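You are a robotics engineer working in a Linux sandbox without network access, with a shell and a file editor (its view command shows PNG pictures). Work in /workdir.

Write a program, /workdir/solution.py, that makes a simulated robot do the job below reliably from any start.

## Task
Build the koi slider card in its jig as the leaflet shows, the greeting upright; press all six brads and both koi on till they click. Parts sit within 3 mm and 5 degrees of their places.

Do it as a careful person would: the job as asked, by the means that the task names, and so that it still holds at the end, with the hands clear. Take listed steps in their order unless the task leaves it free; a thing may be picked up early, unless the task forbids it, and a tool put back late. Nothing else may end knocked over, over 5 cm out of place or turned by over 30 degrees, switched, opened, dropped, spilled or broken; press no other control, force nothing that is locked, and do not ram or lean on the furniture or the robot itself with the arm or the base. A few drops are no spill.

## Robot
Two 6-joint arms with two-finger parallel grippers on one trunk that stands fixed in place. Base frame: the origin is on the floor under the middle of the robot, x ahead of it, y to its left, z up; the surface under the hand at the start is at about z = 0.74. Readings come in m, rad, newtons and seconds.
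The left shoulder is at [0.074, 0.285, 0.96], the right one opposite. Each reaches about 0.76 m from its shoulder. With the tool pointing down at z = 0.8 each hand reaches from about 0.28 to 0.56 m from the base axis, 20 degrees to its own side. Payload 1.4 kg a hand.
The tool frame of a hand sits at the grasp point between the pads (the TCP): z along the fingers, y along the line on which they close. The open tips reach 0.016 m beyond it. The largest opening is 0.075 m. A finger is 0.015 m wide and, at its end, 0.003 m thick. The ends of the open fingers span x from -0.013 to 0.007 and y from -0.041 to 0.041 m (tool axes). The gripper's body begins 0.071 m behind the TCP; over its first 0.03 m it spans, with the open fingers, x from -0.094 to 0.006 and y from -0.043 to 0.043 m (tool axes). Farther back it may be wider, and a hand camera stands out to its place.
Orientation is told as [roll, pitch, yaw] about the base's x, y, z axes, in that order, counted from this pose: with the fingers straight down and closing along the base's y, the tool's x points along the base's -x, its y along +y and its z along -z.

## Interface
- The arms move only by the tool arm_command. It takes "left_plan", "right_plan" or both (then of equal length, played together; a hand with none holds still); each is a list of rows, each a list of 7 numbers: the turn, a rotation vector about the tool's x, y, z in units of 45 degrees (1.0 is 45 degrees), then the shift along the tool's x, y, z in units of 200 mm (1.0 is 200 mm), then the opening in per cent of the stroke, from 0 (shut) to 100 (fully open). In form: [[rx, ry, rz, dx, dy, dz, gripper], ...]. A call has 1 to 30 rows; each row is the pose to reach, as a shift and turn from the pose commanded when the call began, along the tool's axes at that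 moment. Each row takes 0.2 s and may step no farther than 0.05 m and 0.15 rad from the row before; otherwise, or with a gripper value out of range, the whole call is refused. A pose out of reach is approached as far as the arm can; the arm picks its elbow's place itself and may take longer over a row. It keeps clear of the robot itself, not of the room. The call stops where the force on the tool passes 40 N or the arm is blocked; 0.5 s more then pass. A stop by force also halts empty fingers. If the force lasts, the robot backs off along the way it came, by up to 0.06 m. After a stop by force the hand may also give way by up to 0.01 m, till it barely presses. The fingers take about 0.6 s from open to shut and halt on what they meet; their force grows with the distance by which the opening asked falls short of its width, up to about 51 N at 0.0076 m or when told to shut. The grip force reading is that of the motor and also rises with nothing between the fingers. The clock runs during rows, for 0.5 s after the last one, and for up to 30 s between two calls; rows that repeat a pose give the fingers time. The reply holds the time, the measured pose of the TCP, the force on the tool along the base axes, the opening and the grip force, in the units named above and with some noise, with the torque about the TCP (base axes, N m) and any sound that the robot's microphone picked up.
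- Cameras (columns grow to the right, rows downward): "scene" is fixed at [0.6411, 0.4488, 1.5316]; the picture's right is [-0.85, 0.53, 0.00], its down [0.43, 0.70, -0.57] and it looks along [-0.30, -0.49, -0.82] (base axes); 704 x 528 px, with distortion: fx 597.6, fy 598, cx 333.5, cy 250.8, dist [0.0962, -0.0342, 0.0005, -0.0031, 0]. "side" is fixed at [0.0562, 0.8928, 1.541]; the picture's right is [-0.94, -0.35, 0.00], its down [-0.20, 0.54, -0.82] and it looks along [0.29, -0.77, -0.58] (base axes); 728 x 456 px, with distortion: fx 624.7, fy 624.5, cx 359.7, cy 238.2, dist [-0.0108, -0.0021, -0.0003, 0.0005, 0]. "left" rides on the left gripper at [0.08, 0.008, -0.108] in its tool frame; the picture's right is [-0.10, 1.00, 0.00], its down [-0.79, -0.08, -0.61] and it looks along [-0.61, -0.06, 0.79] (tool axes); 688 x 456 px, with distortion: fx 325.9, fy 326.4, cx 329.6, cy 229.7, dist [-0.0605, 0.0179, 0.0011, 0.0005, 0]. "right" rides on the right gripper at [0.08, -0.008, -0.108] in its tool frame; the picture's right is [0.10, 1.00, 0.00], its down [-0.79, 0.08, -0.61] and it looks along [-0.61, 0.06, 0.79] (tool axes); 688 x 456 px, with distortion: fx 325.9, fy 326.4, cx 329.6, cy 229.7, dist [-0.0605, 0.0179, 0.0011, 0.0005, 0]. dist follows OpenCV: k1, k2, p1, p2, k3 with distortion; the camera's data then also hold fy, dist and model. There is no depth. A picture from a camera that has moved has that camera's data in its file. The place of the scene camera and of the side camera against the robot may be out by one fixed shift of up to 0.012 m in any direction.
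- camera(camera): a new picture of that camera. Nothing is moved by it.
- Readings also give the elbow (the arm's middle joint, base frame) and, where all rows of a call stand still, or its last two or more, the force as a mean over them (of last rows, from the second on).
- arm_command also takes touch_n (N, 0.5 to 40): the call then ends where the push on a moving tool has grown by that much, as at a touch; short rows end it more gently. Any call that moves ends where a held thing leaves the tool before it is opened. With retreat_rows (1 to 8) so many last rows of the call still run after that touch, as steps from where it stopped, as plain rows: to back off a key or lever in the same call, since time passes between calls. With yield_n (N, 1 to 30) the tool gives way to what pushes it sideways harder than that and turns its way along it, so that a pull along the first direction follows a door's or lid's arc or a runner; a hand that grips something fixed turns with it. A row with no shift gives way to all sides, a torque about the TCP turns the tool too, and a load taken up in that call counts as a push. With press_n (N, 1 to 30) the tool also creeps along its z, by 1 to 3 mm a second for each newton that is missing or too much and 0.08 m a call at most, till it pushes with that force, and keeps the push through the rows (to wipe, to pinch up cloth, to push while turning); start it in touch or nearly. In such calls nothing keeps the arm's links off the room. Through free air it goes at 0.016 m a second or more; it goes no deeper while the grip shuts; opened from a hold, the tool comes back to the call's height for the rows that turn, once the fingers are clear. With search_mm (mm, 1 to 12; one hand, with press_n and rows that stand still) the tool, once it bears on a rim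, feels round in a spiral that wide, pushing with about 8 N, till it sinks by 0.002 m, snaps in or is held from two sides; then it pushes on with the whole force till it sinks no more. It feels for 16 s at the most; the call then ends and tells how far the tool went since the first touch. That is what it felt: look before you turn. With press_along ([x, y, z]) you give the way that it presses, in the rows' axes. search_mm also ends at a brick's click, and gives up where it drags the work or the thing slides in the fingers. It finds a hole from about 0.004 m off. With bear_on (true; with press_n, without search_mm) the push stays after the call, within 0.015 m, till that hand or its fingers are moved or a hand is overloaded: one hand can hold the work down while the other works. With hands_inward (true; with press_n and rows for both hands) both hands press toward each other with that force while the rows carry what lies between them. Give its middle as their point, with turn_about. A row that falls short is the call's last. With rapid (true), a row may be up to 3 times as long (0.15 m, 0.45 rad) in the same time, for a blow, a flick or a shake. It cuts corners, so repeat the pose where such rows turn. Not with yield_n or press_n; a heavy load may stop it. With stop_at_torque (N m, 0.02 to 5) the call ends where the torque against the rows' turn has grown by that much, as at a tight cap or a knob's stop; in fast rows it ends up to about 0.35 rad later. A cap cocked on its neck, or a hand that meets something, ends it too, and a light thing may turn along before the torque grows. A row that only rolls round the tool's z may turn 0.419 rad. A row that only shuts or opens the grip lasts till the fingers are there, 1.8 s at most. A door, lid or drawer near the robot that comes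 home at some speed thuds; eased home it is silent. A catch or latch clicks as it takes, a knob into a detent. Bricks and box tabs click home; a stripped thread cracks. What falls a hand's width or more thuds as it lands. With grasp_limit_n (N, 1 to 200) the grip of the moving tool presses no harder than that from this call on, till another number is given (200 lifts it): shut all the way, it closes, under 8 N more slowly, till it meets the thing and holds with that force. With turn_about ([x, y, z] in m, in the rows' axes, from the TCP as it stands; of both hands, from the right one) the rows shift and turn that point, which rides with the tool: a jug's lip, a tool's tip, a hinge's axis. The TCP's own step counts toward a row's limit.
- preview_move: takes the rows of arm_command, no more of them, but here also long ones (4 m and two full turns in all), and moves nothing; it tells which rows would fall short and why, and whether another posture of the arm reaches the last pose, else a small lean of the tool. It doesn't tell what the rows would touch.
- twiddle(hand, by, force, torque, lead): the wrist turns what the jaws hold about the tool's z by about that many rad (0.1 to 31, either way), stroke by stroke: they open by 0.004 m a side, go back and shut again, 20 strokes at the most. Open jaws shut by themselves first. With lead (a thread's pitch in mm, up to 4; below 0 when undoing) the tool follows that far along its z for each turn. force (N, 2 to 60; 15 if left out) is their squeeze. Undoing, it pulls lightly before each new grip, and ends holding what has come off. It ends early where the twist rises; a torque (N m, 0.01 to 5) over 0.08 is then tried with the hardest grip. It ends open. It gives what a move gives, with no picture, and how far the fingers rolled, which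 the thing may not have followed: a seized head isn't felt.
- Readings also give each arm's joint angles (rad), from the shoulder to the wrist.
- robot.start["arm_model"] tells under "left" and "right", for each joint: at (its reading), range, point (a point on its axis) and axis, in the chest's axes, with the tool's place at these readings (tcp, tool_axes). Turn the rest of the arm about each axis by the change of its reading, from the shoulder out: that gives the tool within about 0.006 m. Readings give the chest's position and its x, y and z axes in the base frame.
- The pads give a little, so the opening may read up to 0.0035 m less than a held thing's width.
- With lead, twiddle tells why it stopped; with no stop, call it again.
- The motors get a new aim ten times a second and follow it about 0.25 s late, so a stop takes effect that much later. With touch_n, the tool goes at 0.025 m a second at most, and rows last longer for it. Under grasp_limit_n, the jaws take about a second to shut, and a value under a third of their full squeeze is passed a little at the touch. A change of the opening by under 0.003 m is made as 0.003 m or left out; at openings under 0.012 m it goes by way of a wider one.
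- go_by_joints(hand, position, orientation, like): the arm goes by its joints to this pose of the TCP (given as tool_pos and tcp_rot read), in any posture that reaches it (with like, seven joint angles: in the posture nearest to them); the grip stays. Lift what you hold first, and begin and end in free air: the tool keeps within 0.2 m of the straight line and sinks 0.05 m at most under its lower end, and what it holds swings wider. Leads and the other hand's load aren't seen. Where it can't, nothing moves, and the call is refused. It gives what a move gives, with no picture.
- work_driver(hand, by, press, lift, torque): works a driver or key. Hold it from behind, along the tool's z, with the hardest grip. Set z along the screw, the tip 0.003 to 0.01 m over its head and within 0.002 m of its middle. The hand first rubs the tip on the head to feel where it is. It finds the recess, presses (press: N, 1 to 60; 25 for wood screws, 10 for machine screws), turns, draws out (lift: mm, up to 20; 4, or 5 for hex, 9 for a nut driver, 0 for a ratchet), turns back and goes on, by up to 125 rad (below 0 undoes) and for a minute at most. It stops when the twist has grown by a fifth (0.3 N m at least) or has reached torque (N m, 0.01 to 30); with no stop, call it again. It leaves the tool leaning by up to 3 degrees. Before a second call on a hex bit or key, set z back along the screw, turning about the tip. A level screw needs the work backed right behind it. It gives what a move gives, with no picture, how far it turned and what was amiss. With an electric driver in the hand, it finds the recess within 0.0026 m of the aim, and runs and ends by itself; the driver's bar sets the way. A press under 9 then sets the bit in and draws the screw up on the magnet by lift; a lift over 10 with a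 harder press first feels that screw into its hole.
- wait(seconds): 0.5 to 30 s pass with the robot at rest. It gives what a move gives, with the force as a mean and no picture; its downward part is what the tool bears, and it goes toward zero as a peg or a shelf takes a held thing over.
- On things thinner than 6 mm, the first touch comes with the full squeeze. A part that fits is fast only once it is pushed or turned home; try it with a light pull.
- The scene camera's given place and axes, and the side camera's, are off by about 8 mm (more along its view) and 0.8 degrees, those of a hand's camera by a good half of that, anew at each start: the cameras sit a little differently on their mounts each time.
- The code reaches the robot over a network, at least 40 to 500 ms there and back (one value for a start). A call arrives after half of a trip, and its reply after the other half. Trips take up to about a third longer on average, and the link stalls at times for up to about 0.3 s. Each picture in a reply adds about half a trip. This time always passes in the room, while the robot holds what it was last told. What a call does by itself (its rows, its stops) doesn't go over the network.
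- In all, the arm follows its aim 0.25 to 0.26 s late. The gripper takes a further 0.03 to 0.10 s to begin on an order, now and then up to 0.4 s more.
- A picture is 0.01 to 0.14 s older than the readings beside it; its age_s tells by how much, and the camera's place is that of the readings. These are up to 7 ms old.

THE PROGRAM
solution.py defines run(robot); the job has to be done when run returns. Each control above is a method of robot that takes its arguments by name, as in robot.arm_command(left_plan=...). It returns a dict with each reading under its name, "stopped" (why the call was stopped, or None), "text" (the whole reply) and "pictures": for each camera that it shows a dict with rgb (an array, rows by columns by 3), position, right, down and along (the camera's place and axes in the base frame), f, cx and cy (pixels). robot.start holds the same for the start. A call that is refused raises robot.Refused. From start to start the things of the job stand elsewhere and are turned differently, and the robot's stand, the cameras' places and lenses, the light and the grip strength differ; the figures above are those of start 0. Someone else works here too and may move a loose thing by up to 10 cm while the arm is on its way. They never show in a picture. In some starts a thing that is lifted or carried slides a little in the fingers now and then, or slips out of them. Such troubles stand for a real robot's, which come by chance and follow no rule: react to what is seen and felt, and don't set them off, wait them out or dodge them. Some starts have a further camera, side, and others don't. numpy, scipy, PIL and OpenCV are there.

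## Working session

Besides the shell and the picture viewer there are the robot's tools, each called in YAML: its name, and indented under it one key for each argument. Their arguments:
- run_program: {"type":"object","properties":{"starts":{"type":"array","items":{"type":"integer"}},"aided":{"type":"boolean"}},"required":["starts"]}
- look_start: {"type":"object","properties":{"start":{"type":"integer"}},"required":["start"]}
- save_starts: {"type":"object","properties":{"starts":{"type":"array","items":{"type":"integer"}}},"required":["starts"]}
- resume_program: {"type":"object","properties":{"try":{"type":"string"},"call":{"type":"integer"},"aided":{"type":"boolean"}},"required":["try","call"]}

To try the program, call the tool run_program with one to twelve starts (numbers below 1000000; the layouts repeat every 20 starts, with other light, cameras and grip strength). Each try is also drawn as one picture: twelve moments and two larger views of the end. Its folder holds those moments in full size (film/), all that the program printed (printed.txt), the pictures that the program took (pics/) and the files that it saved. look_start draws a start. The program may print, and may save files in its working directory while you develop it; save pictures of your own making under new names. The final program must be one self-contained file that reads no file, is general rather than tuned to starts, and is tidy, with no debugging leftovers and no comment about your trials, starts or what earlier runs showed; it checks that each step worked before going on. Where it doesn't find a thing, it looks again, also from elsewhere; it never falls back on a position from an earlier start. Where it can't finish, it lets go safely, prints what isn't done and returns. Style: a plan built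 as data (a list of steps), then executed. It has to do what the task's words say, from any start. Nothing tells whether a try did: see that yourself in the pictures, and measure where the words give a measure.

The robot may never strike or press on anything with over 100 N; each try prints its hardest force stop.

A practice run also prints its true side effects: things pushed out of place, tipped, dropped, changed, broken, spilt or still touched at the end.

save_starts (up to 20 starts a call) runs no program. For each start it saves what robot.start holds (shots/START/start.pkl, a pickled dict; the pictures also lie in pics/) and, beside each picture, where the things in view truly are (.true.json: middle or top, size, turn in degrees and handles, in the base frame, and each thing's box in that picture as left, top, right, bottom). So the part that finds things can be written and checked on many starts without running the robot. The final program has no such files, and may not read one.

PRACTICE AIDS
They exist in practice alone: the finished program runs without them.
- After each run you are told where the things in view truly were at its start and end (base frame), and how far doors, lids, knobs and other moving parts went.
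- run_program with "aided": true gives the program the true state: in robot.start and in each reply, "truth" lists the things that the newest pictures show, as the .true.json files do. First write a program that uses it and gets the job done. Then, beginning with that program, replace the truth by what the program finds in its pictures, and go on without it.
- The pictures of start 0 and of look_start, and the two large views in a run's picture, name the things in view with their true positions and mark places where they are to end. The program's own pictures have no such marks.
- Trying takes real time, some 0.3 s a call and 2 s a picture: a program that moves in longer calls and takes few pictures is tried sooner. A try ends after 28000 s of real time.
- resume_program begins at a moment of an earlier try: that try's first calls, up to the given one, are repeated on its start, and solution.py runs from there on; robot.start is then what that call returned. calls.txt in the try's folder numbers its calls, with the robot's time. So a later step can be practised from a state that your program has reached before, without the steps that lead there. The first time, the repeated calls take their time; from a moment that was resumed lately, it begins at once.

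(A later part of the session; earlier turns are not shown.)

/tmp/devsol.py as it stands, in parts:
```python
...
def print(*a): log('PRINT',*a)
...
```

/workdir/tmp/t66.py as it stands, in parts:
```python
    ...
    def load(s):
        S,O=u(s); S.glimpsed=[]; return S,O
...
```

run_program:
  starts: [315,316,317,318,319,320,321,322,323,324,325,326]

```text
start 315: the program ran to its end; ended at 1398 s after 950 calls; force stops 0; side effects: none; picture: runs/059_start315/film.png
truly, at the start (base frame, m): black spacer strip middle [0.509, -0.3, 0.761], turned -90.0 degrees; black spacer strip middle [0.461, -0.3, 0.761], turned -90.0 degrees; black spacer strip middle [0.413, -0.3, 0.761], turned -90.0 degrees; mint green inked band middle [0.422, 0.19, 0.76], turned -90.0 degrees; teal inked band middle [0.347, 0.19, 0.76], turned -90.0 degrees; blue inked band middle [0.497, 0.19, 0.76], turned -90.0 degrees; greeting banner middle [0.277, 0.19, 0.76], turned -90.0 degrees; lily pad middle [0.277, -0.245, 0.76], turned -90.0 degrees; white slider middle [0.334, 0.027, 0.755], turned -177.0 degrees; lily pad middle [0.277, -0.345, 0.76], turned -90.0 degrees; white slider middle [0.337, -0.072, 0.755], turned 94.0 degrees; orange koi middle [0.347, -0.242, 0.761], turned -90.0 degrees; orange koi middle [0.347, -0.342, 0.761], turned -90.0 degrees; gold brad middle [0.306, 0.064, 0.754], turned 4.0 degrees; gold brad middle [0.3, -0.014, 0.754], turned 149.0 degrees; gold brad middle [0.211, -0.046, 0.747], turned 91.0 degrees
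truly, at the end (base frame, m): black spacer strip middle [0.393, -0.055, 0.754], turned -90.0 degrees; black spacer strip middle [0.438, -0.055, 0.754], turned -90.0 degrees; black spacer strip middle [0.481, -0.054, 0.754], turned -90.0 degrees; mint green inked band middle [0.481, -0.055, 0.757], turned -90.0 degrees; teal inked band middle [0.437, -0.055, 0.757], turned -90.0 degrees; blue inked band middle [0.394, -0.055, 0.757], turned -90.0 degrees; greeting banner middle [0.394, -0.055, 0.76], turned -90.0 degrees; lily pad middle [0.481, -0.128, 0.76], turned -91.0 degrees; white slider middle [0.415, -0.055, 0.758], turned 153.0 degrees; lily pad middle [0.481, 0.02, 0.76], turned -90.0 degrees; white slider middle [0.459, -0.055, 0.758], turned 93.0 degrees; orange koi middle [0.415, -0.053, 0.764], turned -90.0 degrees; orange koi middle [0.459, -0.053, 0.764], turned -90.0 degrees; gold brad middle [0.481, 0.019, 0.768], turned -86.0 degrees; gold brad middle [0.437, 0.019, 0.765], turned -151.0 degrees; gold brad middle [0.394, -0.129, 0.768], turned -28.0 degrees
lay mint band on the far strip: the left arm was stopped (stopped in row 5 (left hand): the held thing left the tool; the commanded pose is now the measured one)
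press brad on the near right pin: the brad is not where it was

start 316: the program ran to its end; ended at 1425 s after 844 calls; force stops 0; side effects: none; picture: runs/059_start316/film.png
truly, at the start (base frame, m): black spacer strip middle [0.609, -0.2, 0.761], turned -90.0 degrees; black spacer strip middle [0.561, -0.2, 0.761], turned -90.0 degrees; black spacer strip middle [0.513, -0.2, 0.761], turned -90.0 degrees; mint green inked band middle [0.522, 0.29, 0.76], turned -90.0 degrees; teal inked band middle [0.447, 0.29, 0.76], turned -90.0 degrees; blue inked band middle [0.597, 0.29, 0.76], turned -90.0 degrees; greeting banner middle [0.377, 0.29, 0.76], turned -90.0 degrees; lily pad middle [0.377, -0.145, 0.76], turned -90.0 degrees; white slider middle [0.431, 0.137, 0.755], turned 4.0 degrees; lily pad middle [0.377, -0.245, 0.76], turned -90.0 degrees; white slider middle [0.42, 0.005, 0.755], turned -90.0 degrees; orange koi middle [0.447, -0.142, 0.761], turned -90.0 degrees; orange koi middle [0.447, -0.242, 0.761], turned -90.0 degrees; gold brad middle [0.382, 0.008, 0.754], turned 173.0 degrees; gold brad middle [0.428, -0.06, 0.754], turned -146.0 degrees; gold brad middle [0.599, -0.081, 0.754], turned 172.0 degrees
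truly, at the end (base frame, m): black spacer strip middle [0.493, 0.045, 0.754], turned -90.0 degrees; black spacer strip middle [0.538, 0.045, 0.754], turned -90.0 degrees; black spacer strip middle [0.582, 0.045, 0.754], turned -90.0 degrees; mint green inked band middle [0.582, 0.046, 0.757], turned -90.0 degrees; teal inked band middle [0.538, 0.046, 0.757], turned -90.0 degrees; blue inked band middle [0.493, 0.045, 0.757], turned -90.0 degrees; greeting banner middle [0.493, 0.045, 0.76], turned -90.0 degrees; lily pad middle [0.582, 0.12, 0.76], turned -90.0 degrees; white slider middle [0.559, 0.046, 0.758], turned 34.0 degrees; lily pad middle [0.582, -0.028, 0.76], turned -90.0 degrees; white slider middle [0.514, 0.046, 0.758], turned -45.0 degrees; orange koi middle [0.514, 0.048, 0.764], turned -89.0 degrees; orange koi middle [0.559, 0.048, 0.764], turned -91.0 degrees; gold brad middle [0.538, 0.12, 0.765], turned 98.0 degrees; gold brad middle [0.582, -0.028, 0.768], turned -141.0 degrees; gold brad middle [0.494, -0.028, 0.768], turned -173.0 degrees
press brad on the far right pin: the brad is not where it was

start 317: the program ran to its end; ended at 2993 s after 1538 calls; force stops 0; side effects: none; picture: runs/059_start317/film.png
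truly, at the start (base frame, m): black spacer strip middle [0.559, -0.1, 0.761], turned -90.0 degrees; black spacer strip middle [0.511, -0.1, 0.761], turned -90.0 degrees; black spacer strip middle [0.463, -0.1, 0.761], turned -90.0 degrees; mint green inked band middle [0.472, 0.39, 0.76], turned -90.0 degrees; teal inked band middle [0.397, 0.39, 0.76], turned -90.0 degrees; blue inked band middle [0.547, 0.39, 0.76], turned -90.0 degrees; greeting banner middle [0.327, 0.39, 0.76], turned -90.0 degrees; lily pad middle [0.327, -0.045, 0.76], turned -90.0 degrees; white slider middle [0.377, 0.259, 0.755], turned 159.0 degrees; lily pad middle [0.327, -0.145, 0.76], turned -90.0 degrees; white slider middle [0.38, 0.2, 0.755], turned 20.0 degrees; orange koi middle [0.397, -0.042, 0.761], turned -90.0 degrees; orange koi middle [0.397, -0.142, 0.761], turned -90.0 degrees; gold brad middle [0.265, 0.445, 0.745], turned 126.0 degrees; gold brad middle [0.6, 0.134, 0.745], turned 14.0 degrees; gold brad middle [0.263, 0.292, 0.745], turned 45.0 degrees
truly, at the end (base frame, m): black spacer strip middle [0.444, 0.145, 0.754], turned -90.0 degrees; black spacer strip middle [0.488, 0.144, 0.754], turned -90.0 degrees; black spacer strip middle [0.532, 0.144, 0.754], turned -90.0 degrees; mint green inked band middle [0.532, 0.145, 0.757], turned -90.0 degrees; teal inked band middle [0.487, 0.144, 0.757], turned -90.0 degrees; blue inked band middle [0.444, 0.145, 0.757], turned -90.0 degrees; greeting banner middle [0.444, 0.145, 0.76], turned -90.0 degrees; lily pad middle [0.532, 0.07, 0.76], turned -98.0 degrees; white slider middle [0.509, 0.145, 0.758], turned 92.0 degrees; lily pad middle [0.531, 0.219, 0.76], turned -89.0 degrees; white slider middle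 [0.465, 0.145, 0.758], turned 7.0 degrees; orange koi middle [0.509, 0.148, 0.764], turned -90.0 degrees; orange koi middle [0.465, 0.147, 0.764], turned -90.0 degrees; gold brad middle [0.487, 0.219, 0.765], turned 64.0 degrees; gold brad middle [0.443, 0.071, 0.768], turned -169.0 degrees; gold brad middle [0.531, 0.071, 0.768], turned -90.0 degrees
lay lily pad on the far left pin: the lily pad does not go on
lay lily pad on the far right pin: something is in the way beside the lily pad
lay lily pad on the far right pin: something is in the way beside the lily pad
lay lily pad on the far right pin: something is in the way beside the lily pad
press brad on the middle left pin: the brad does not click
press brad on the middle left pin: the brad does not click
press brad on the near left pin: the brad is not where it was
press brad on the near left pin: the right arm was stopped (stopped in row 13 (right hand): the arm was blocked (forearm on something outside); the commanded pose is now the measured one)

start 318: the program ran to its end; ended at 1654 s after 980 calls; force stops 0; side effects: none; picture: runs/059_start318/film.png
truly, at the start (base frame, m): black spacer strip middle [0.509, -0.3, 0.761], turned -90.0 degrees; black spacer strip middle [0.461, -0.3, 0.761], turned -90.0 degrees; black spacer strip middle [0.413, -0.3, 0.761], turned -90.0 degrees; mint green inked band middle [0.422, 0.19, 0.76], turned -90.0 degrees; teal inked band middle [0.347, 0.19, 0.76], turned -90.0 degrees; blue inked band middle [0.497, 0.19, 0.76], turned -90.0 degrees; greeting banner middle [0.277, 0.19, 0.76], turned -90.0 degrees; lily pad middle [0.277, -0.245, 0.76], turned -90.0 degrees; white slider middle [0.33, 0.044, 0.755], turned -132.0 degrees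; lily pad middle [0.277, -0.345, 0.76], turned -90.0 degrees; white slider middle [0.32, -0.095, 0.755], turned -90.0 degrees; orange koi middle [0.347, -0.242, 0.761], turned -90.0 degrees; orange koi middle [0.347, -0.342, 0.761], turned -90.0 degrees; gold brad middle [0.235, 0.224, 0.754], turned 127.0 degrees; gold brad middle [0.219, 0.107, 0.748], turned 111.0 degrees; gold brad middle [0.278, -0.07, 0.754], turned 76.0 degrees
truly, at the end (base frame, m): black spacer strip middle [0.393, -0.054, 0.754], turned -90.0 degrees; black spacer strip middle [0.437, -0.055, 0.754], turned -90.0 degrees; black spacer strip middle [0.481, -0.054, 0.754], turned -90.0 degrees; mint green inked band middle [0.481, -0.054, 0.757], turned -90.0 degrees; teal inked band middle [0.437, -0.055, 0.757], turned -90.0 degrees; blue inked band middle [0.393, -0.055, 0.757], turned -90.0 degrees; greeting banner middle [0.393, -0.055, 0.76], turned -90.0 degrees; lily pad middle [0.481, 0.02, 0.76], turned -78.0 degrees; white slider middle [0.459, -0.054, 0.758], turned 153.0 degrees; lily pad middle [0.481, -0.128, 0.76], turned -90.0 degrees; white slider middle [0.415, -0.053, 0.758], turned -92.0 degrees; orange koi middle [0.459, -0.052, 0.764], turned -90.0 degrees; orange koi middle [0.415, -0.051, 0.764], turned -90.0 degrees; gold brad middle [0.393, 0.019, 0.768], turned 0.0 degrees; gold brad middle [0.393, -0.129, 0.768], turned -19.0 degrees; gold brad middle [0.481, 0.019, 0.768], turned -165.0 degrees

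start 319: the program ran to its end; ended at 1657 s after 977 calls; force stops 0; side effects: none; picture: runs/059_start319/film.png
truly, at the start (base frame, m): black spacer strip middle [0.559, -0.15, 0.761], turned -90.0 degrees; black spacer strip middle [0.511, -0.15, 0.761], turned -90.0 degrees; black spacer strip middle [0.463, -0.15, 0.761], turned -90.0 degrees; mint green inked band middle [0.472, 0.34, 0.76], turned -90.0 degrees; teal inked band middle [0.397, 0.34, 0.76], turned -90.0 degrees; blue inked band middle [0.547, 0.34, 0.76], turned -90.0 degrees; greeting banner middle [0.327, 0.34, 0.76], turned -90.0 degrees; lily pad middle [0.327, -0.095, 0.76], turned -90.0 degrees; white slider middle [0.378, 0.154, 0.755], turned 34.0 degrees; lily pad middle [0.327, -0.195, 0.76], turned -90.0 degrees; white slider middle [0.392, 0.201, 0.755], turned -176.0 degrees; orange koi middle [0.397, -0.092, 0.761], turned -90.0 degrees; orange koi middle [0.397, -0.192, 0.761], turned -90.0 degrees; gold brad middle [0.284, 0.241, 0.754], turned -124.0 degrees; gold brad middle [0.256, 0.092, 0.745], turned -47.0 degrees; gold brad middle [0.58, 0.048, 0.754], turned -46.0 degrees
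truly, at the end (base frame, m): black spacer strip middle [0.442, 0.095, 0.754], turned -90.0 degrees; black spacer strip middle [0.486, 0.095, 0.754], turned -90.0 degrees; black spacer strip middle [0.531, 0.094, 0.754], turned -90.0 degrees; mint green inked band middle [0.531, 0.094, 0.757], turned -90.0 degrees; teal inked band middle [0.486, 0.095, 0.757], turned -90.0 degrees; blue inked band middle [0.442, 0.095, 0.757], turned -90.0 degrees; greeting banner middle [0.442, 0.094, 0.76], turned -90.0 degrees; lily pad middle [0.531, 0.169, 0.76], turned -90.0 degrees; white slider middle [0.463, 0.095, 0.758], turned 48.0 degrees; lily pad middle [0.53, 0.02, 0.76], turned -90.0 degrees; white slider middle [0.508, 0.095, 0.758], turned 78.0 degrees; orange koi middle [0.508, 0.097, 0.764], turned -91.0 degrees; orange koi middle [0.463, 0.097, 0.764], turned -90.0 degrees; gold brad middle [0.53, 0.169, 0.768], turned -34.0 degrees; gold brad middle [0.443, 0.021, 0.768], turned 135.0 degrees; gold brad middle [0.442, 0.169, 0.768], turned -31.0 degrees

start 320: the program ran to its end; ended at 1327 s after 885 calls; force stops 0; side effects: none; picture: runs/059_start320/film.png
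truly, at the start (base frame, m): black spacer strip middle [0.559, -0.3, 0.761], turned -90.0 degrees; black spacer strip middle [0.511, -0.3, 0.761], turned -90.0 degrees; black spacer strip middle [0.463, -0.3, 0.761], turned -90.0 degrees; mint green inked band middle [0.472, 0.19, 0.76], turned -90.0 degrees; teal inked band middle [0.397, 0.19, 0.76], turned -90.0 degrees; blue inked band middle [0.547, 0.19, 0.76], turned -90.0 degrees; greeting banner middle [0.327, 0.19, 0.76], turned -90.0 degrees; lily pad middle [0.327, -0.245, 0.76], turned -90.0 degrees; white slider middle [0.383, -0.036, 0.755], turned -130.0 degrees; lily pad middle [0.327, -0.345, 0.76], turned -90.0 degrees; white slider middle [0.382, 0.015, 0.755], turned 57.0 degrees; orange koi middle [0.397, -0.242, 0.761], turned -90.0 degrees; orange koi middle [0.397, -0.342, 0.761], turned -90.0 degrees; gold brad middle [0.39, -0.174, 0.754], turned -125.0 degrees; gold brad middle [0.598, 0.039, 0.745], turned -145.0 degrees; gold brad middle [0.313, -0.137, 0.754], turned -117.0 degrees
truly, at the end (base frame, m): black spacer strip middle [0.444, -0.054, 0.754], turned -90.0 degrees; black spacer strip middle [0.488, -0.054, 0.754], turned -90.0 degrees; black spacer strip middle [0.532, -0.054, 0.754], turned -90.0 degrees; mint green inked band middle [0.532, -0.055, 0.757], turned -90.0 degrees; teal inked band middle [0.488, -0.055, 0.757], turned -90.0 degrees; blue inked band middle [0.443, -0.055, 0.757], turned -90.0 degrees; greeting banner middle [0.443, -0.055, 0.76], turned -90.0 degrees; lily pad middle [0.532, 0.02, 0.76], turned -103.0 degrees; white slider middle [0.511, -0.054, 0.758], turned -86.0 degrees; lily pad middle [0.531, -0.129, 0.76], turned -90.0 degrees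; white slider middle [0.465, -0.053, 0.758], turned 132.0 degrees; orange koi middle [0.465, -0.051, 0.764], turned -91.0 degrees; orange koi middle [0.511, -0.051, 0.764], turned -91.0 degrees; gold brad middle [0.488, 0.02, 0.765], turned 41.0 degrees; gold brad middle [0.444, -0.128, 0.768], turned 155.0 degrees; gold brad middle [0.532, 0.02, 0.768], turned -87.0 degrees
press brad on the near left pin: the brad is not where it was

start 321: the program ran to its end; ended at 1562 s after 925 calls; force stops 0; side effects: none; picture: runs/059_start321/film.png
truly, at the start (base frame, m): black spacer strip middle [0.559, -0.15, 0.761], turned -90.0 degrees; black spacer strip middle [0.511, -0.15, 0.761], turned -90.0 degrees; black spacer strip middle [0.463, -0.15, 0.761], turned -90.0 degrees; mint green inked band middle [0.472, 0.34, 0.76], turned -90.0 degrees; teal inked band middle [0.397, 0.34, 0.76], turned -90.0 degrees; blue inked band middle [0.547, 0.34, 0.76], turned -90.0 degrees; greeting banner middle [0.327, 0.34, 0.76], turned -90.0 degrees; lily pad middle [0.327, -0.095, 0.76], turned -90.0 degrees; white slider middle [0.437, 0.221, 0.755], turned -16.0 degrees; lily pad middle [0.327, -0.195, 0.76], turned -90.0 degrees; white slider middle [0.373, 0.09, 0.755], turned 66.0 degrees; orange koi middle [0.397, -0.092, 0.761], turned -90.0 degrees; orange koi middle [0.397, -0.192, 0.761], turned -90.0 degrees; gold brad middle [0.288, 0.333, 0.754], turned 72.0 degrees; gold brad middle [0.381, 0.017, 0.754], turned -44.0 degrees; gold brad middle [0.579, 0.181, 0.754], turned -37.0 degrees
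truly, at the end (base frame, m): black spacer strip middle [0.532, 0.094, 0.754], turned -90.0 degrees; mint green inked band middle [0.532, 0.095, 0.757], turned -90.0 degrees; teal inked band middle [0.487, 0.094, 0.757], turned -90.0 degrees; blue inked band middle [0.443, 0.094, 0.757], turned -90.0 degrees; greeting banner middle [0.443, 0.094, 0.76], turned -90.0 degrees; lily pad middle [0.532, 0.169, 0.76], turned -89.0 degrees; white slider middle [0.509, 0.095, 0.758], turned -92.0 degrees; lily pad middle [0.532, 0.02, 0.76], turned -84.0 degrees; white slider middle [0.464, 0.095, 0.758], turned 81.0 degrees; orange koi middle [0.509, 0.097, 0.764], turned -91.0 degrees; orange koi middle [0.464, 0.097, 0.764], turned -89.0 degrees; gold brad middle [0.531, 0.02, 0.768], turned -77.0 degrees; gold brad middle [0.532, 0.168, 0.768], turned -73.0 degrees; gold brad middle [0.487, 0.02, 0.765], turned -66.0 degrees; gold brad middle [0.488, 0.168, 0.765], turned -128.0 degrees; gold brad middle [0.444, 0.168, 0.768], turned 124.0 degrees
lay lily pad on the far right pin: the right arm was stopped (stopped in row 1 (right hand): the held thing left the tool; the commanded pose is now the measured one)
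straighten koi on the far slider: the board is not in sight

start 322: the program ran to its end; ended at 1515 s after 894 calls; force stops 0; side effects: none; picture: runs/059_start322/film.png
truly, at the start (base frame, m): black spacer strip middle [0.459, -0.3, 0.761], turned -90.0 degrees; black spacer strip middle [0.411, -0.3, 0.761], turned -90.0 degrees; black spacer strip middle [0.363, -0.3, 0.761], turned -90.0 degrees; mint green inked band middle [0.372, 0.19, 0.76], turned -90.0 degrees; teal inked band middle [0.297, 0.19, 0.76], turned -90.0 degrees; blue inked band middle [0.447, 0.19, 0.76], turned -90.0 degrees; greeting banner middle [0.227, 0.19, 0.76], turned -90.0 degrees; lily pad middle [0.227, -0.245, 0.76], turned -90.0 degrees; white slider middle [0.27, 0.017, 0.755], turned 124.0 degrees; lily pad middle [0.227, -0.345, 0.76], turned -90.0 degrees; white slider middle [0.27, -0.095, 0.755], turned -90.0 degrees; orange koi middle [0.297, -0.242, 0.761], turned -90.0 degrees; orange koi middle [0.297, -0.342, 0.761], turned -90.0 degrees; gold brad middle [0.169, -0.03, 0.745], turned -104.0 degrees; gold brad middle [0.182, -0.296, 0.754], turned -109.0 degrees; gold brad middle [0.221, -0.101, 0.754], turned 60.0 degrees
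truly, at the end (base frame, m): black spacer strip middle [0.343, -0.054, 0.754], turned -90.0 degrees; black spacer strip middle [0.388, -0.054, 0.754], turned -90.0 degrees; black spacer strip middle [0.432, -0.054, 0.754], turned -90.0 degrees; mint green inked band middle [0.431, -0.055, 0.757], turned -90.0 degrees; teal inked band middle [0.387, -0.055, 0.757], turned -90.0 degrees; blue inked band middle [0.344, -0.055, 0.757], turned -90.0 degrees; greeting banner middle [0.343, -0.054, 0.76], turned -90.0 degrees; lily pad middle [0.431, -0.128, 0.76], turned -90.0 degrees; white slider middle [0.364, -0.055, 0.758], turned 94.0 degrees; lily pad middle [0.431, 0.019, 0.76], turned -90.0 degrees; white slider middle [0.411, -0.055, 0.758], turned -104.0 degrees; orange koi middle [0.411, -0.052, 0.764], turned -91.0 degrees; orange koi middle [0.364, -0.052, 0.764], turned -90.0 degrees; gold brad middle [0.343, -0.128, 0.768], turned -133.0 degrees; gold brad middle [0.343, 0.02, 0.768], turned 28.0 degrees; gold brad middle [0.387, 0.019, 0.765], turned -14.0 degrees
press brad on the near right pin: the right arm was stopped (out of reach)

start 323: the program ran to its end; ended at 1767 s after 1068 calls; force stops 0; side effects: none; picture: runs/059_start323/film.png
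truly, at the start (base frame, m): black spacer strip middle [0.659, -0.3, 0.761], turned -90.0 degrees; black spacer strip middle [0.611, -0.3, 0.761], turned -90.0 degrees; black spacer strip middle [0.563, -0.3, 0.761], turned -90.0 degrees; mint green inked band middle [0.572, 0.19, 0.76], turned -90.0 degrees; teal inked band middle [0.497, 0.19, 0.76], turned -90.0 degrees; blue inked band middle [0.647, 0.19, 0.76], turned -90.0 degrees; greeting banner middle [0.427, 0.19, 0.76], turned -90.0 degrees; lily pad middle [0.427, -0.245, 0.76], turned -90.0 degrees; white slider middle [0.47, -0.015, 0.755], turned -90.0 degrees; lily pad middle [0.427, -0.345, 0.76], turned -90.0 degrees; white slider middle [0.47, -0.095, 0.755], turned -90.0 degrees; orange koi middle [0.497, -0.242, 0.761], turned -90.0 degrees; orange koi middle [0.497, -0.342, 0.761], turned -90.0 degrees; gold brad middle [0.366, -0.16, 0.745], turned 24.0 degrees; gold brad middle [0.685, 0.055, 0.754], turned 8.0 degrees; gold brad middle [0.379, -0.012, 0.754], turned -100.0 degrees
truly, at the end (base frame, m): black spacer strip middle [0.543, -0.055, 0.754], turned -90.0 degrees; black spacer strip middle [0.588, -0.055, 0.754], turned -90.0 degrees; black spacer strip middle [0.632, -0.055, 0.754], turned -90.0 degrees; mint green inked band middle [0.632, -0.055, 0.757], turned -90.0 degrees; teal inked band middle [0.588, -0.056, 0.757], turned -90.0 degrees; blue inked band middle [0.542, -0.056, 0.757], turned -90.0 degrees; greeting banner middle [0.542, -0.055, 0.76], turned -90.0 degrees; lily pad middle [0.631, 0.019, 0.76], turned -90.0 degrees; white slider middle [0.564, -0.056, 0.758], turned 45.0 degrees; lily pad middle [0.631, -0.129, 0.76], turned -94.0 degrees; white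 slider middle [0.609, -0.056, 0.758], turned -90.0 degrees; orange koi middle [0.564, -0.053, 0.764], turned -88.0 degrees; orange koi middle [0.609, -0.054, 0.764], turned -89.0 degrees; gold brad middle [0.587, -0.129, 0.765], turned 38.0 degrees; gold brad middle [0.543, 0.019, 0.768], turned 68.0 degrees; gold brad middle [0.631, 0.019, 0.768], turned -85.0 degrees

start 324: the program ran to its end; ended at 1778 s after 873 calls; force stops 0; side effects: none; picture: runs/059_start324/film.png
truly, at the start (base frame, m): black spacer strip middle [0.609, -0.25, 0.761], turned -90.0 degrees; black spacer strip middle [0.561, -0.25, 0.761], turned -90.0 degrees; black spacer strip middle [0.513, -0.25, 0.761], turned -90.0 degrees; mint green inked band middle [0.522, 0.24, 0.76], turned -90.0 degrees; teal inked band middle [0.447, 0.24, 0.76], turned -90.0 degrees; blue inked band middle [0.597, 0.24, 0.76], turned -90.0 degrees; greeting banner middle [0.377, 0.24, 0.76], turned -90.0 degrees; lily pad middle [0.377, -0.195, 0.76], turned -90.0 degrees; white slider middle [0.417, 0.092, 0.755], turned -78.0 degrees; lily pad middle [0.377, -0.295, 0.76], turned -90.0 degrees; white slider middle [0.42, -0.045, 0.755], turned -90.0 degrees; orange koi middle [0.447, -0.192, 0.761], turned -90.0 degrees; orange koi middle [0.447, -0.292, 0.761], turned -90.0 degrees; gold brad middle [0.341, 0.33, 0.754], turned -94.0 degrees; gold brad middle [0.475, -0.141, 0.754], turned -89.0 degrees; gold brad middle [0.61, 0.124, 0.754], turned 113.0 degrees
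truly, at the end (base frame, m): black spacer strip middle [0.494, -0.005, 0.754], turned -90.0 degrees; black spacer strip middle [0.582, -0.005, 0.754], turned -90.0 degrees; black spacer strip middle [0.538, -0.004, 0.754], turned -90.0 degrees; mint green inked band middle [0.582, -0.005, 0.757], turned -90.0 degrees; teal inked band middle [0.538, -0.005, 0.757], turned -90.0 degrees; blue inked band middle [0.494, -0.005, 0.757], turned -90.0 degrees; greeting banner middle [0.494, -0.005, 0.76], turned -90.0 degrees; lily pad middle [0.582, 0.069, 0.76], turned -91.0 degrees; white slider middle [0.516, -0.004, 0.758], turned -95.0 degrees; lily pad middle [0.582, -0.078, 0.76], turned -94.0 degrees; white slider middle [0.559, -0.005, 0.758], turned -80.0 degrees; orange koi middle [0.516, -0.002, 0.764], turned -91.0 degrees; orange koi middle [0.559, -0.002, 0.764], turned -90.0 degrees; gold brad middle [0.582, 0.069, 0.768], turned -74.0 degrees; gold brad middle [0.494, 0.069, 0.768], turned -29.0 degrees; gold brad middle [0.538, 0.069, 0.765], turned 98.0 degrees
lay teal band on the middle strip: the left arm was stopped (stopped in row 3 (left hand): the held thing left the tool; the commanded pose is now the measured one)

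start 325: the program ran to its end; ended at 1547 s after 884 calls; force stops 0; side effects: none; picture: runs/059_start325/film.png
truly, at the start (base frame, m): black spacer strip middle [0.559, -0.25, 0.761], turned -90.0 degrees; black spacer strip middle [0.511, -0.25, 0.761], turned -90.0 degrees; black spacer strip middle [0.463, -0.25, 0.761], turned -90.0 degrees; mint green inked band middle [0.472, 0.24, 0.76], turned -90.0 degrees; teal inked band middle [0.397, 0.24, 0.76], turned -90.0 degrees; blue inked band middle [0.547, 0.24, 0.76], turned -90.0 degrees; greeting banner middle [0.327, 0.24, 0.76], turned -90.0 degrees; lily pad middle [0.327, -0.195, 0.76], turned -90.0 degrees; white slider middle [0.434, 0.119, 0.755], turned 15.0 degrees; lily pad middle [0.327, -0.295, 0.76], turned -90.0 degrees; white slider middle [0.387, -0.009, 0.755], turned 152.0 degrees; orange koi middle [0.397, -0.192, 0.761], turned -90.0 degrees; orange koi middle [0.397, -0.292, 0.761], turned -90.0 degrees; gold brad middle [0.351, 0.081, 0.754], turned 116.0 degrees; gold brad middle [0.521, 0.12, 0.754], turned 100.0 degrees; gold brad middle [0.386, -0.107, 0.754], turned 65.0 degrees
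truly, at the end (base frame, m): black spacer strip middle [0.443, -0.005, 0.754], turned -90.0 degrees; black spacer strip middle [0.532, -0.004, 0.754], turned -90.0 degrees; black spacer strip middle [0.488, -0.005, 0.754], turned -90.0 degrees; mint green inked band middle [0.532, -0.004, 0.757], turned -90.0 degrees; teal inked band middle [0.488, -0.005, 0.757], turned -90.0 degrees; blue inked band middle [0.443, -0.004, 0.757], turned -90.0 degrees; greeting banner middle [0.444, -0.005, 0.76], turned -90.0 degrees; lily pad middle [0.532, 0.069, 0.76], turned -91.0 degrees; white slider middle [0.466, -0.004, 0.758], turned 119.0 degrees; lily pad middle [0.532, -0.079, 0.76], turned -90.0 degrees; white slider middle [0.509, -0.004, 0.758], turned -179.0 degrees; orange koi middle [0.466, -0.001, 0.764], turned -90.0 degrees; orange koi middle [0.509, -0.001, 0.764], turned -89.0 degrees; gold brad middle [0.532, 0.069, 0.768], turned 71.0 degrees; gold brad middle [0.488, 0.069, 0.765], turned -81.0 degrees; gold brad middle [0.487, -0.079, 0.765], turned 140.0 degrees

start 326: the program ran to its end; ended at 1770 s after 1077 calls; force stops 0; side effects: none; picture: runs/059_start326/film.png
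truly, at the start (base frame, m): black spacer strip middle [0.659, -0.15, 0.761], turned -90.0 degrees; black spacer strip middle [0.611, -0.15, 0.761], turned -90.0 degrees; black spacer strip middle [0.563, -0.15, 0.761], turned -90.0 degrees; mint green inked band middle [0.572, 0.34, 0.76], turned -90.0 degrees; teal inked band middle [0.497, 0.34, 0.76], turned -90.0 degrees; blue inked band middle [0.647, 0.34, 0.76], turned -90.0 degrees; greeting banner middle [0.427, 0.34, 0.76], turned -90.0 degrees; lily pad middle [0.427, -0.095, 0.76], turned -90.0 degrees; white slider middle [0.474, 0.218, 0.755], turned 61.0 degrees; lily pad middle [0.427, -0.195, 0.76], turned -90.0 degrees; white slider middle [0.47, 0.055, 0.755], turned -90.0 degrees; orange koi middle [0.497, -0.092, 0.761], turned -90.0 degrees; orange koi middle [0.497, -0.192, 0.761], turned -90.0 degrees; gold brad middle [0.659, 0.217, 0.754], turned -29.0 degrees; gold brad middle [0.365, 0.376, 0.745], turned 147.0 degrees; gold brad middle [0.36, -0.004, 0.745], turned 1.0 degrees
truly, at the end (base frame, m): black spacer strip middle [0.543, 0.095, 0.754], turned -90.0 degrees; black spacer strip middle [0.588, 0.095, 0.754], turned -90.0 degrees; black spacer strip middle [0.632, 0.095, 0.754], turned -90.0 degrees; mint green inked band middle [0.632, 0.094, 0.757], turned -90.0 degrees; teal inked band middle [0.588, 0.094, 0.757], turned -90.0 degrees; blue inked band middle [0.543, 0.094, 0.757], turned -90.0 degrees; greeting banner middle [0.544, 0.094, 0.76], turned -90.0 degrees; lily pad middle [0.632, 0.168, 0.76], turned -86.0 degrees; white slider middle [0.566, 0.094, 0.758], turned 89.0 degrees; lily pad middle [0.632, 0.02, 0.76], turned -99.0 degrees; white slider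 middle [0.609, 0.096, 0.758], turned -76.0 degrees; orange koi middle [0.609, 0.098, 0.764], turned -89.0 degrees; orange koi middle [0.566, 0.096, 0.764], turned -91.0 degrees; gold brad middle [0.632, 0.02, 0.768], turned -59.0 degrees; gold brad middle [0.588, 0.02, 0.765], turned 117.0 degrees; gold brad middle [0.544, 0.168, 0.768], turned 76.0 degrees
lay strip on the middle pins: the strip is not where it was
```

```bash
cd /workdir; cmp solution.py tmp/sol_059.py && echo same; wc solution.py; ls -d runs/059*; ls runs/059_start317 | head -30; cat runs/059_start317/printed.txt
```

```text
same
  2004  12361 100342 solution.py
runs/059_start315
runs/059_start316
runs/059_start317
runs/059_start318
runs/059_start319
runs/059_start320
runs/059_start321
runs/059_start322
runs/059_start323
runs/059_start324
runs/059_start325
runs/059_start326
calls.txt
film
film.png
pics
printed.txt
solution.py
lay lily pad on the far left pin: the lily pad does not go on
lay lily pad on the far right pin: something is in the way beside the lily pad
lay lily pad on the far right pin: something is in the way beside the lily pad
lay lily pad on the far right pin: something is in the way beside the lily pad
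press brad on the middle left pin: the brad does not click
press brad on the middle left pin: the brad does not click
press brad on the near left pin: the brad is not where it was
press brad on the near left pin: the right arm was stopped (stopped in row 13 (right hand): the arm was blocked (forearm on something outside); the commanded pose is now the measured one)
```

```bash
cd /workdir; grep -n -i -E "block|outside|stop" runs/059_start317/calls.txt | head -30; wc -l runs/059_start317/calls.txt
```

```text
1538 runs/059_start317/calls.txt
```

View /workdir/runs/059_start317/film.png

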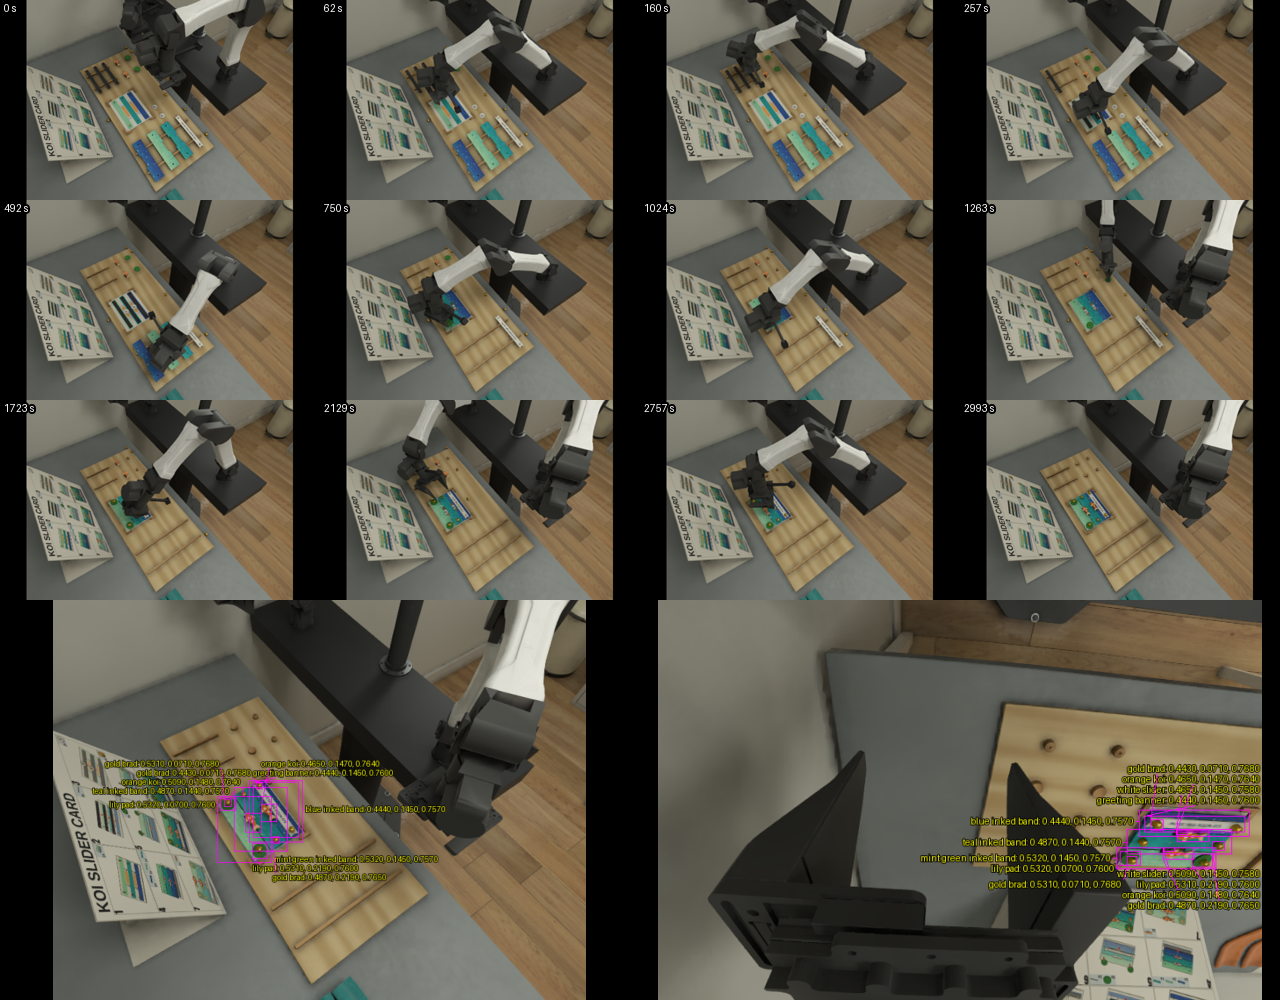

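```bash
cd /workdir; head -20 runs/059_start317/calls.txt; tail -5 runs/059_start317/calls.txt; ls runs/059_start317/film; ls runs/059_start317/pics | wc -l; ls runs/059_start317/pics | tail -30
```

```text
1 5.5 s arm_command
2 8.9 s arm_command
3 12.5 s arm_command
4 12.9 s camera
5 16.6 s arm_command
6 17.0 s camera
7 26.9 s arm_command
8 27.4 s camera
9 34.2 s arm_command
10 34.7 s camera
11 39.8 s arm_command
12 40.2 s camera
13 45.5 s arm_command
14 46.0 s camera
15 55.4 s arm_command
16 55.9 s camera
17 61.9 s arm_command
18 62.5 s camera
19 69.0 s arm_command
20 69.4 s camera
1534 2975.3 s camera
1535 2984.4 s arm_command
1536 2984.8 s camera
1537 2988.5 s arm_command
1538 2992.5 s arm_command
00_0s.png
01_62s.png
02_160s.png
03_257s.png
04_492s.png
05_750s.png
06_1024s.png
07_1263s.png
08_1723s.png
09_2129s.png
10_2757s.png
11_2993s.png
508
888_left.json
888_left.png
904_left.json
904_left.png
906_left.json
906_left.png
912_left.json
912_left.png
920_left.json
920_left.png
924_left.json
924_left.png
928_left.json
928_left.png
943_left.json
943_left.png
950_left.json
950_left.png
957_left.json
957_left.png
961_left.json
961_left.png
966_left.json
966_left.png
984_left.json
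984_left.png
990_left.json
990_left.png
997_left.json
997_left.png
```

```bash
cd /workdir; python3 - <<'E'
import glob,json,os,re
fs=sorted(glob.glob('runs/059_start317/pics/*.json'),key=lambda f:int(os.path.basename(f).split('_')[0]))
for f in fs:
    n=int(os.path.basename(f).split('_')[0])
    if n>1080:
        d=json.load(open(f))
        print(os.path.basename(f),[round(x,3) for x in d['position']],[round(x,2) for x in d['along']], d.get('time'))
E
```

```text
1102_left.json [0.316, 0.184, 0.915] [0.52, -0.32, -0.79] None
1110_left.json [0.314, 0.184, 0.886] [0.52, -0.33, -0.79] None
1120_left.json [0.208, 0.447, 0.925] [0.46, -0.02, -0.89] None
1126_left.json [0.204, 0.448, 0.892] [0.46, -0.02, -0.89] None
1133_left.json [0.205, 0.448, 0.879] [0.45, -0.02, -0.89] None
1137_left.json [0.459, 0.272, 0.931] [0.21, -0.41, -0.89] None
1142_left.json [0.457, 0.27, 0.914] [0.21, -0.41, -0.89] None
1165_right.json [0.272, -0.192, 0.94] [0.09, 0.15, -0.98] None
1170_right.json [0.273, -0.191, 0.915] [0.08, 0.15, -0.99] None
1176_right.json [0.273, -0.191, 0.9] [0.08, 0.15, -0.99] None
1180_right.json [0.468, 0.082, 0.95] [0.14, -0.07, -0.99] None
1184_right.json [0.465, 0.083, 0.935] [0.14, -0.08, -0.99] None
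1205_right.json [0.269, -0.195, 0.933] [0.09, -0.29, -0.95] None
1211_right.json [0.27, -0.195, 0.899] [0.09, -0.3, -0.95] None
1216_right.json [0.22, -0.277, 0.929] [0.5, 0.37, -0.78] None
1218_right.json [0.281, -0.255, 0.956] [0.16, -0.1, -0.98] None
1220_right.json [0.333, -0.288, 0.933] [-0.35, 0.49, -0.8] None
1222_right.json [0.247, -0.315, 0.93] [0.62, 0.08, -0.78] None
1226_right.json [0.291, -0.319, 0.934] [0.31, 0.08, -0.95] None
1234_right.json [0.291, -0.312, 0.899] [0.3, 0.08, -0.95] None
1241_right.json [0.293, -0.313, 0.884] [0.3, 0.08, -0.95] None
1245_right.json [0.322, 0.203, 0.952] [0.23, -0.17, -0.96] None
1253_right.json [0.313, 0.209, 0.916] [0.23, -0.18, -0.96] None
1263_right.json [0.276, 0.042, 0.887] [0.41, 0.83, -0.37] None
1265_right.json [0.348, 0.158, 0.967] [0.16, -0.06, -0.99] None
1267_right.json [0.214, 0.097, 0.89] [0.76, 0.53, -0.38] None
1271_left.json [0.277, 0.219, 0.912] [0.52, -0.33, -0.79] None
1276_left.json [0.276, 0.219, 0.887] [0.52, -0.33, -0.79] None
1286_left.json [0.278, 0.22, 0.872] [0.52, -0.33, -0.79] None
1290_left.json [0.365, 0.239, 0.914] [0.59, -0.19, -0.78] None
1296_left.json [0.367, 0.242, 0.898] [0.59, -0.18, -0.79] None
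1313_left.json [0.38, 0.142, 0.939] [-0.05, -0.05, -1.0] None
1319_left.json [0.381, 0.143, 0.913] [-0.05, -0.04, -1.0] None
1333_left.json [0.382, 0.142, 0.9] [-0.04, -0.04, -1.0] None
1337_left.json [0.246, 0.145, 0.828] [0.99, -0.03, -0.13] None
1344_left.json [0.248, 0.144, 0.799] [0.99, -0.02, -0.12] None
1354_left.json [0.317, 0.185, 0.93] [0.52, -0.33, -0.79] None
1356_left.json [0.395, 0.161, 0.955] [0.1, 0.13, -0.99] None
1359_left.json [0.378, 0.13, 0.954] [-0.12, -0.13, -0.98] None
1361_left.json [0.268, 0.149, 0.87] [0.89, -0.03, -0.46] None
1366_left.json [0.269, 0.147, 0.844] [0.89, -0.03, -0.45] None
1374_left.json [0.269, 0.148, 0.829] [0.89, -0.03, -0.45] None
1378_left.json [0.383, 0.149, 0.94] [0.03, 0.01, -1.0] None
1386_left.json [0.384, 0.151, 0.916] [0.03, -0.0, -1.0] None
1393_left.json [0.311, 0.183, 0.929] [0.51, -0.33, -0.79] None
1395_left.json [0.389, 0.159, 0.955] [0.1, 0.13, -0.99] None
1397_left.json [0.372, 0.128, 0.956] [-0.12, -0.13, -0.98] None
1399_left.json [0.315, 0.185, 0.911] [0.51, -0.33, -0.79] None
1404_left.json [0.315, 0.187, 0.887] [0.52, -0.33, -0.79] None
1415_left.json [0.316, 0.186, 0.871] [0.53, -0.33, -0.78] None
1419_left.json [0.373, 0.111, 0.914] [0.52, -0.34, -0.78] None
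1423_left.json [0.373, 0.112, 0.899] [0.53, -0.34, -0.78] None
1444_left.json [0.376, 0.222, 0.878] [0.78, -0.48, -0.4] None
1446_left.json [0.468, 0.076, 0.931] [0.34, 0.51, -0.79] None
1448_left.json [0.501, 0.132, 0.953] [-0.11, -0.13, -0.99] None
1450_left.json [0.297, -0.044, 0.897] [0.74, -0.02, -0.68] None
1454_left.json [0.298, -0.043, 0.883] [0.74, -0.03, -0.67] None
1460_left.json [0.298, -0.043, 0.868] [0.74, -0.03, -0.67] None
1464_left.json [0.411, 0.149, 0.898] [0.74, -0.03, -0.67] None
1469_left.json [0.413, 0.152, 0.883] [0.74, -0.04, -0.67] None
1486_left.json [0.412, 0.151, 0.873] [0.73, -0.03, -0.68] None
1488_left.json [0.41, 0.15, 0.87] [0.73, -0.03, -0.68] None
1490_left.json [0.41, 0.15, 0.87] [0.73, -0.03, -0.68] None
1492_left.json [0.412, 0.149, 0.871] [0.73, -0.03, -0.68] None
1494_left.json [0.411, 0.148, 0.87] [0.74, -0.03, -0.68] None
1502_left.json [0.395, 0.185, 0.929] [0.52, -0.33, -0.79] None
1504_left.json [0.457, 0.132, 0.954] [-0.12, -0.13, -0.98] None
1506_left.json [0.424, 0.075, 0.928] [0.33, 0.51, -0.79] None
1510_right.json [0.268, -0.151, 0.865] [0.92, 0.1, -0.37] None
1513_right.json [0.267, -0.146, 0.847] [0.93, 0.09, -0.35] None
1519_right.json [0.266, -0.145, 0.833] [0.93, 0.09, -0.36] None
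1523_right.json [0.257, 0.141, 0.877] [0.92, 0.1, -0.37] None
1531_right.json [0.248, 0.145, 0.845] [0.92, 0.11, -0.37] None
1542_right.json [0.396, 0.008, 0.89] [0.41, 0.84, -0.35] None
1544_right.json [0.338, 0.062, 0.892] [0.76, 0.53, -0.37] None
1548_left.json [0.303, 0.148, 0.913] [0.61, -0.03, -0.79] None
1553_left.json [0.301, 0.148, 0.887] [0.62, -0.03, -0.79] None
1559_left.json [0.302, 0.147, 0.873] [0.62, -0.03, -0.79] None
1563_left.json [0.385, 0.148, 0.914] [0.62, -0.03, -0.79] None
1569_left.json [0.384, 0.15, 0.894] [0.61, -0.04, -0.79] None
1587_left.json [0.386, 0.147, 0.885] [0.61, -0.03, -0.79] None
1589_left.json [0.386, 0.148, 0.884] [0.61, -0.03, -0.79] None
1591_left.json [0.386, 0.149, 0.884] [0.61, -0.03, -0.79] None
1593_left.json [0.387, 0.15, 0.884] [0.61, -0.03, -0.79] None
1600_left.json [0.379, 0.219, 0.878] [0.78, -0.48, -0.4] None
1602_left.json [0.468, 0.075, 0.931] [0.34, 0.51, -0.79] None
1604_left.json [0.504, 0.135, 0.954] [-0.11, -0.13, -0.99] None
1606_left.json [0.396, 0.184, 0.927] [0.51, -0.33, -0.79] None
1608_left.json [0.46, 0.135, 0.954] [-0.11, -0.13, -0.98] None
1610_left.json [0.424, 0.076, 0.927] [0.33, 0.51, -0.79] None
```

View /workdir/runs/059_start317/film/09_2129s.png

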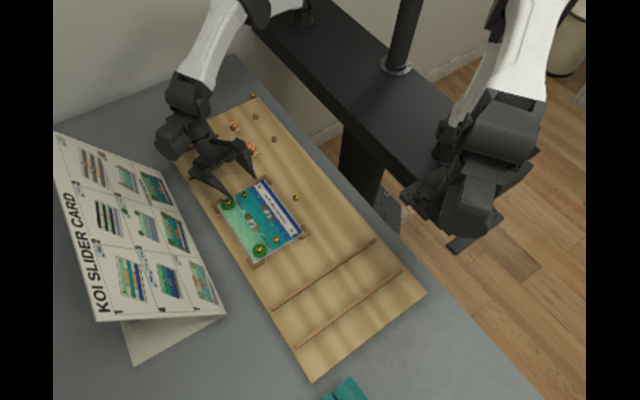

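```bash
cd /workdir; python3 - <<'E'
from PIL import Image
fs=['1211','1216','1218','1220','1222','1226']
ims=[Image.open(f'runs/059_start317/pics/{n}_right.png').convert('RGB') for n in fs]
w,h=ims[0].size
s=0.62
W,H=int(w*s),int(h*s)
o=Image.new('RGB',(W*3,H*2))
for i,im in enumerate(ims): o.paste(im.resize((W,H)),((i%3)*W,(i//3)*H))
o.save('tmp/v317.png')
E
sed -n 1130,1190p runs/059_start317/calls.txt | tr '\n' ';'
```

```text
1130 2100.5 s arm_command;1131 2102.1 s arm_command;1132 2103.5 s arm_command;1133 2105.3 s arm_command;1134 2106.9 s arm_command;1135 2129.4 s arm_command;1136 2134.0 s arm_command;1137 2134.5 s camera;1138 2136.8 s arm_command;1139 2138.6 s arm_command;1140 2140.4 s arm_command;1141 2142.2 s arm_command;1142 2143.8 s arm_command;1143 2144.3 s camera;1144 2146.4 s arm_command;1145 2148.2 s arm_command;1146 2149.6 s arm_command;1147 2154.7 s arm_command;1148 2155.2 s camera;1149 2160.2 s arm_command;1150 2160.7 s camera;1151 2167.8 s arm_command;1152 2168.3 s camera;1153 2203.4 s arm_command;1154 2203.8 s camera;1155 2207.8 s arm_command;1156 2236.9 s arm_command;1157 2240.5 s arm_command;1158 2240.9 s camera;1159 2243.2 s arm_command;1160 2245.0 s arm_command;1161 2246.8 s arm_command;1162 2248.6 s arm_command;1163 2250.2 s arm_command;1164 2251.8 s arm_command;1165 2252.2 s camera;1166 2254.3 s arm_command;1167 2255.9 s arm_command;1168 2257.4 s arm_command;1169 2259.0 s arm_command;1170 2260.6 s arm_command;1171 2262.4 s arm_command;1172 2262.8 s camera;1173 2265.2 s arm_command;1174 2267.0 s arm_command;1175 2271.6 s arm_command;1176 2272.1 s camera;1177 2274.5 s arm_command;1178 2276.2 s arm_command;1179 2278.1 s arm_command;1180 2279.9 s arm_command;1181 2281.7 s arm_command;1182 2283.5 s arm_command;1183 2285.1 s arm_command;1184 2285.5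 s camera;1185 2287.5 s arm_command;1186 2289.1 s arm_command;1187 2290.7 s arm_command;1188 2292.3 s arm_command;1189 2293.8 s arm_command;1190 2295.9 s arm_command;
```

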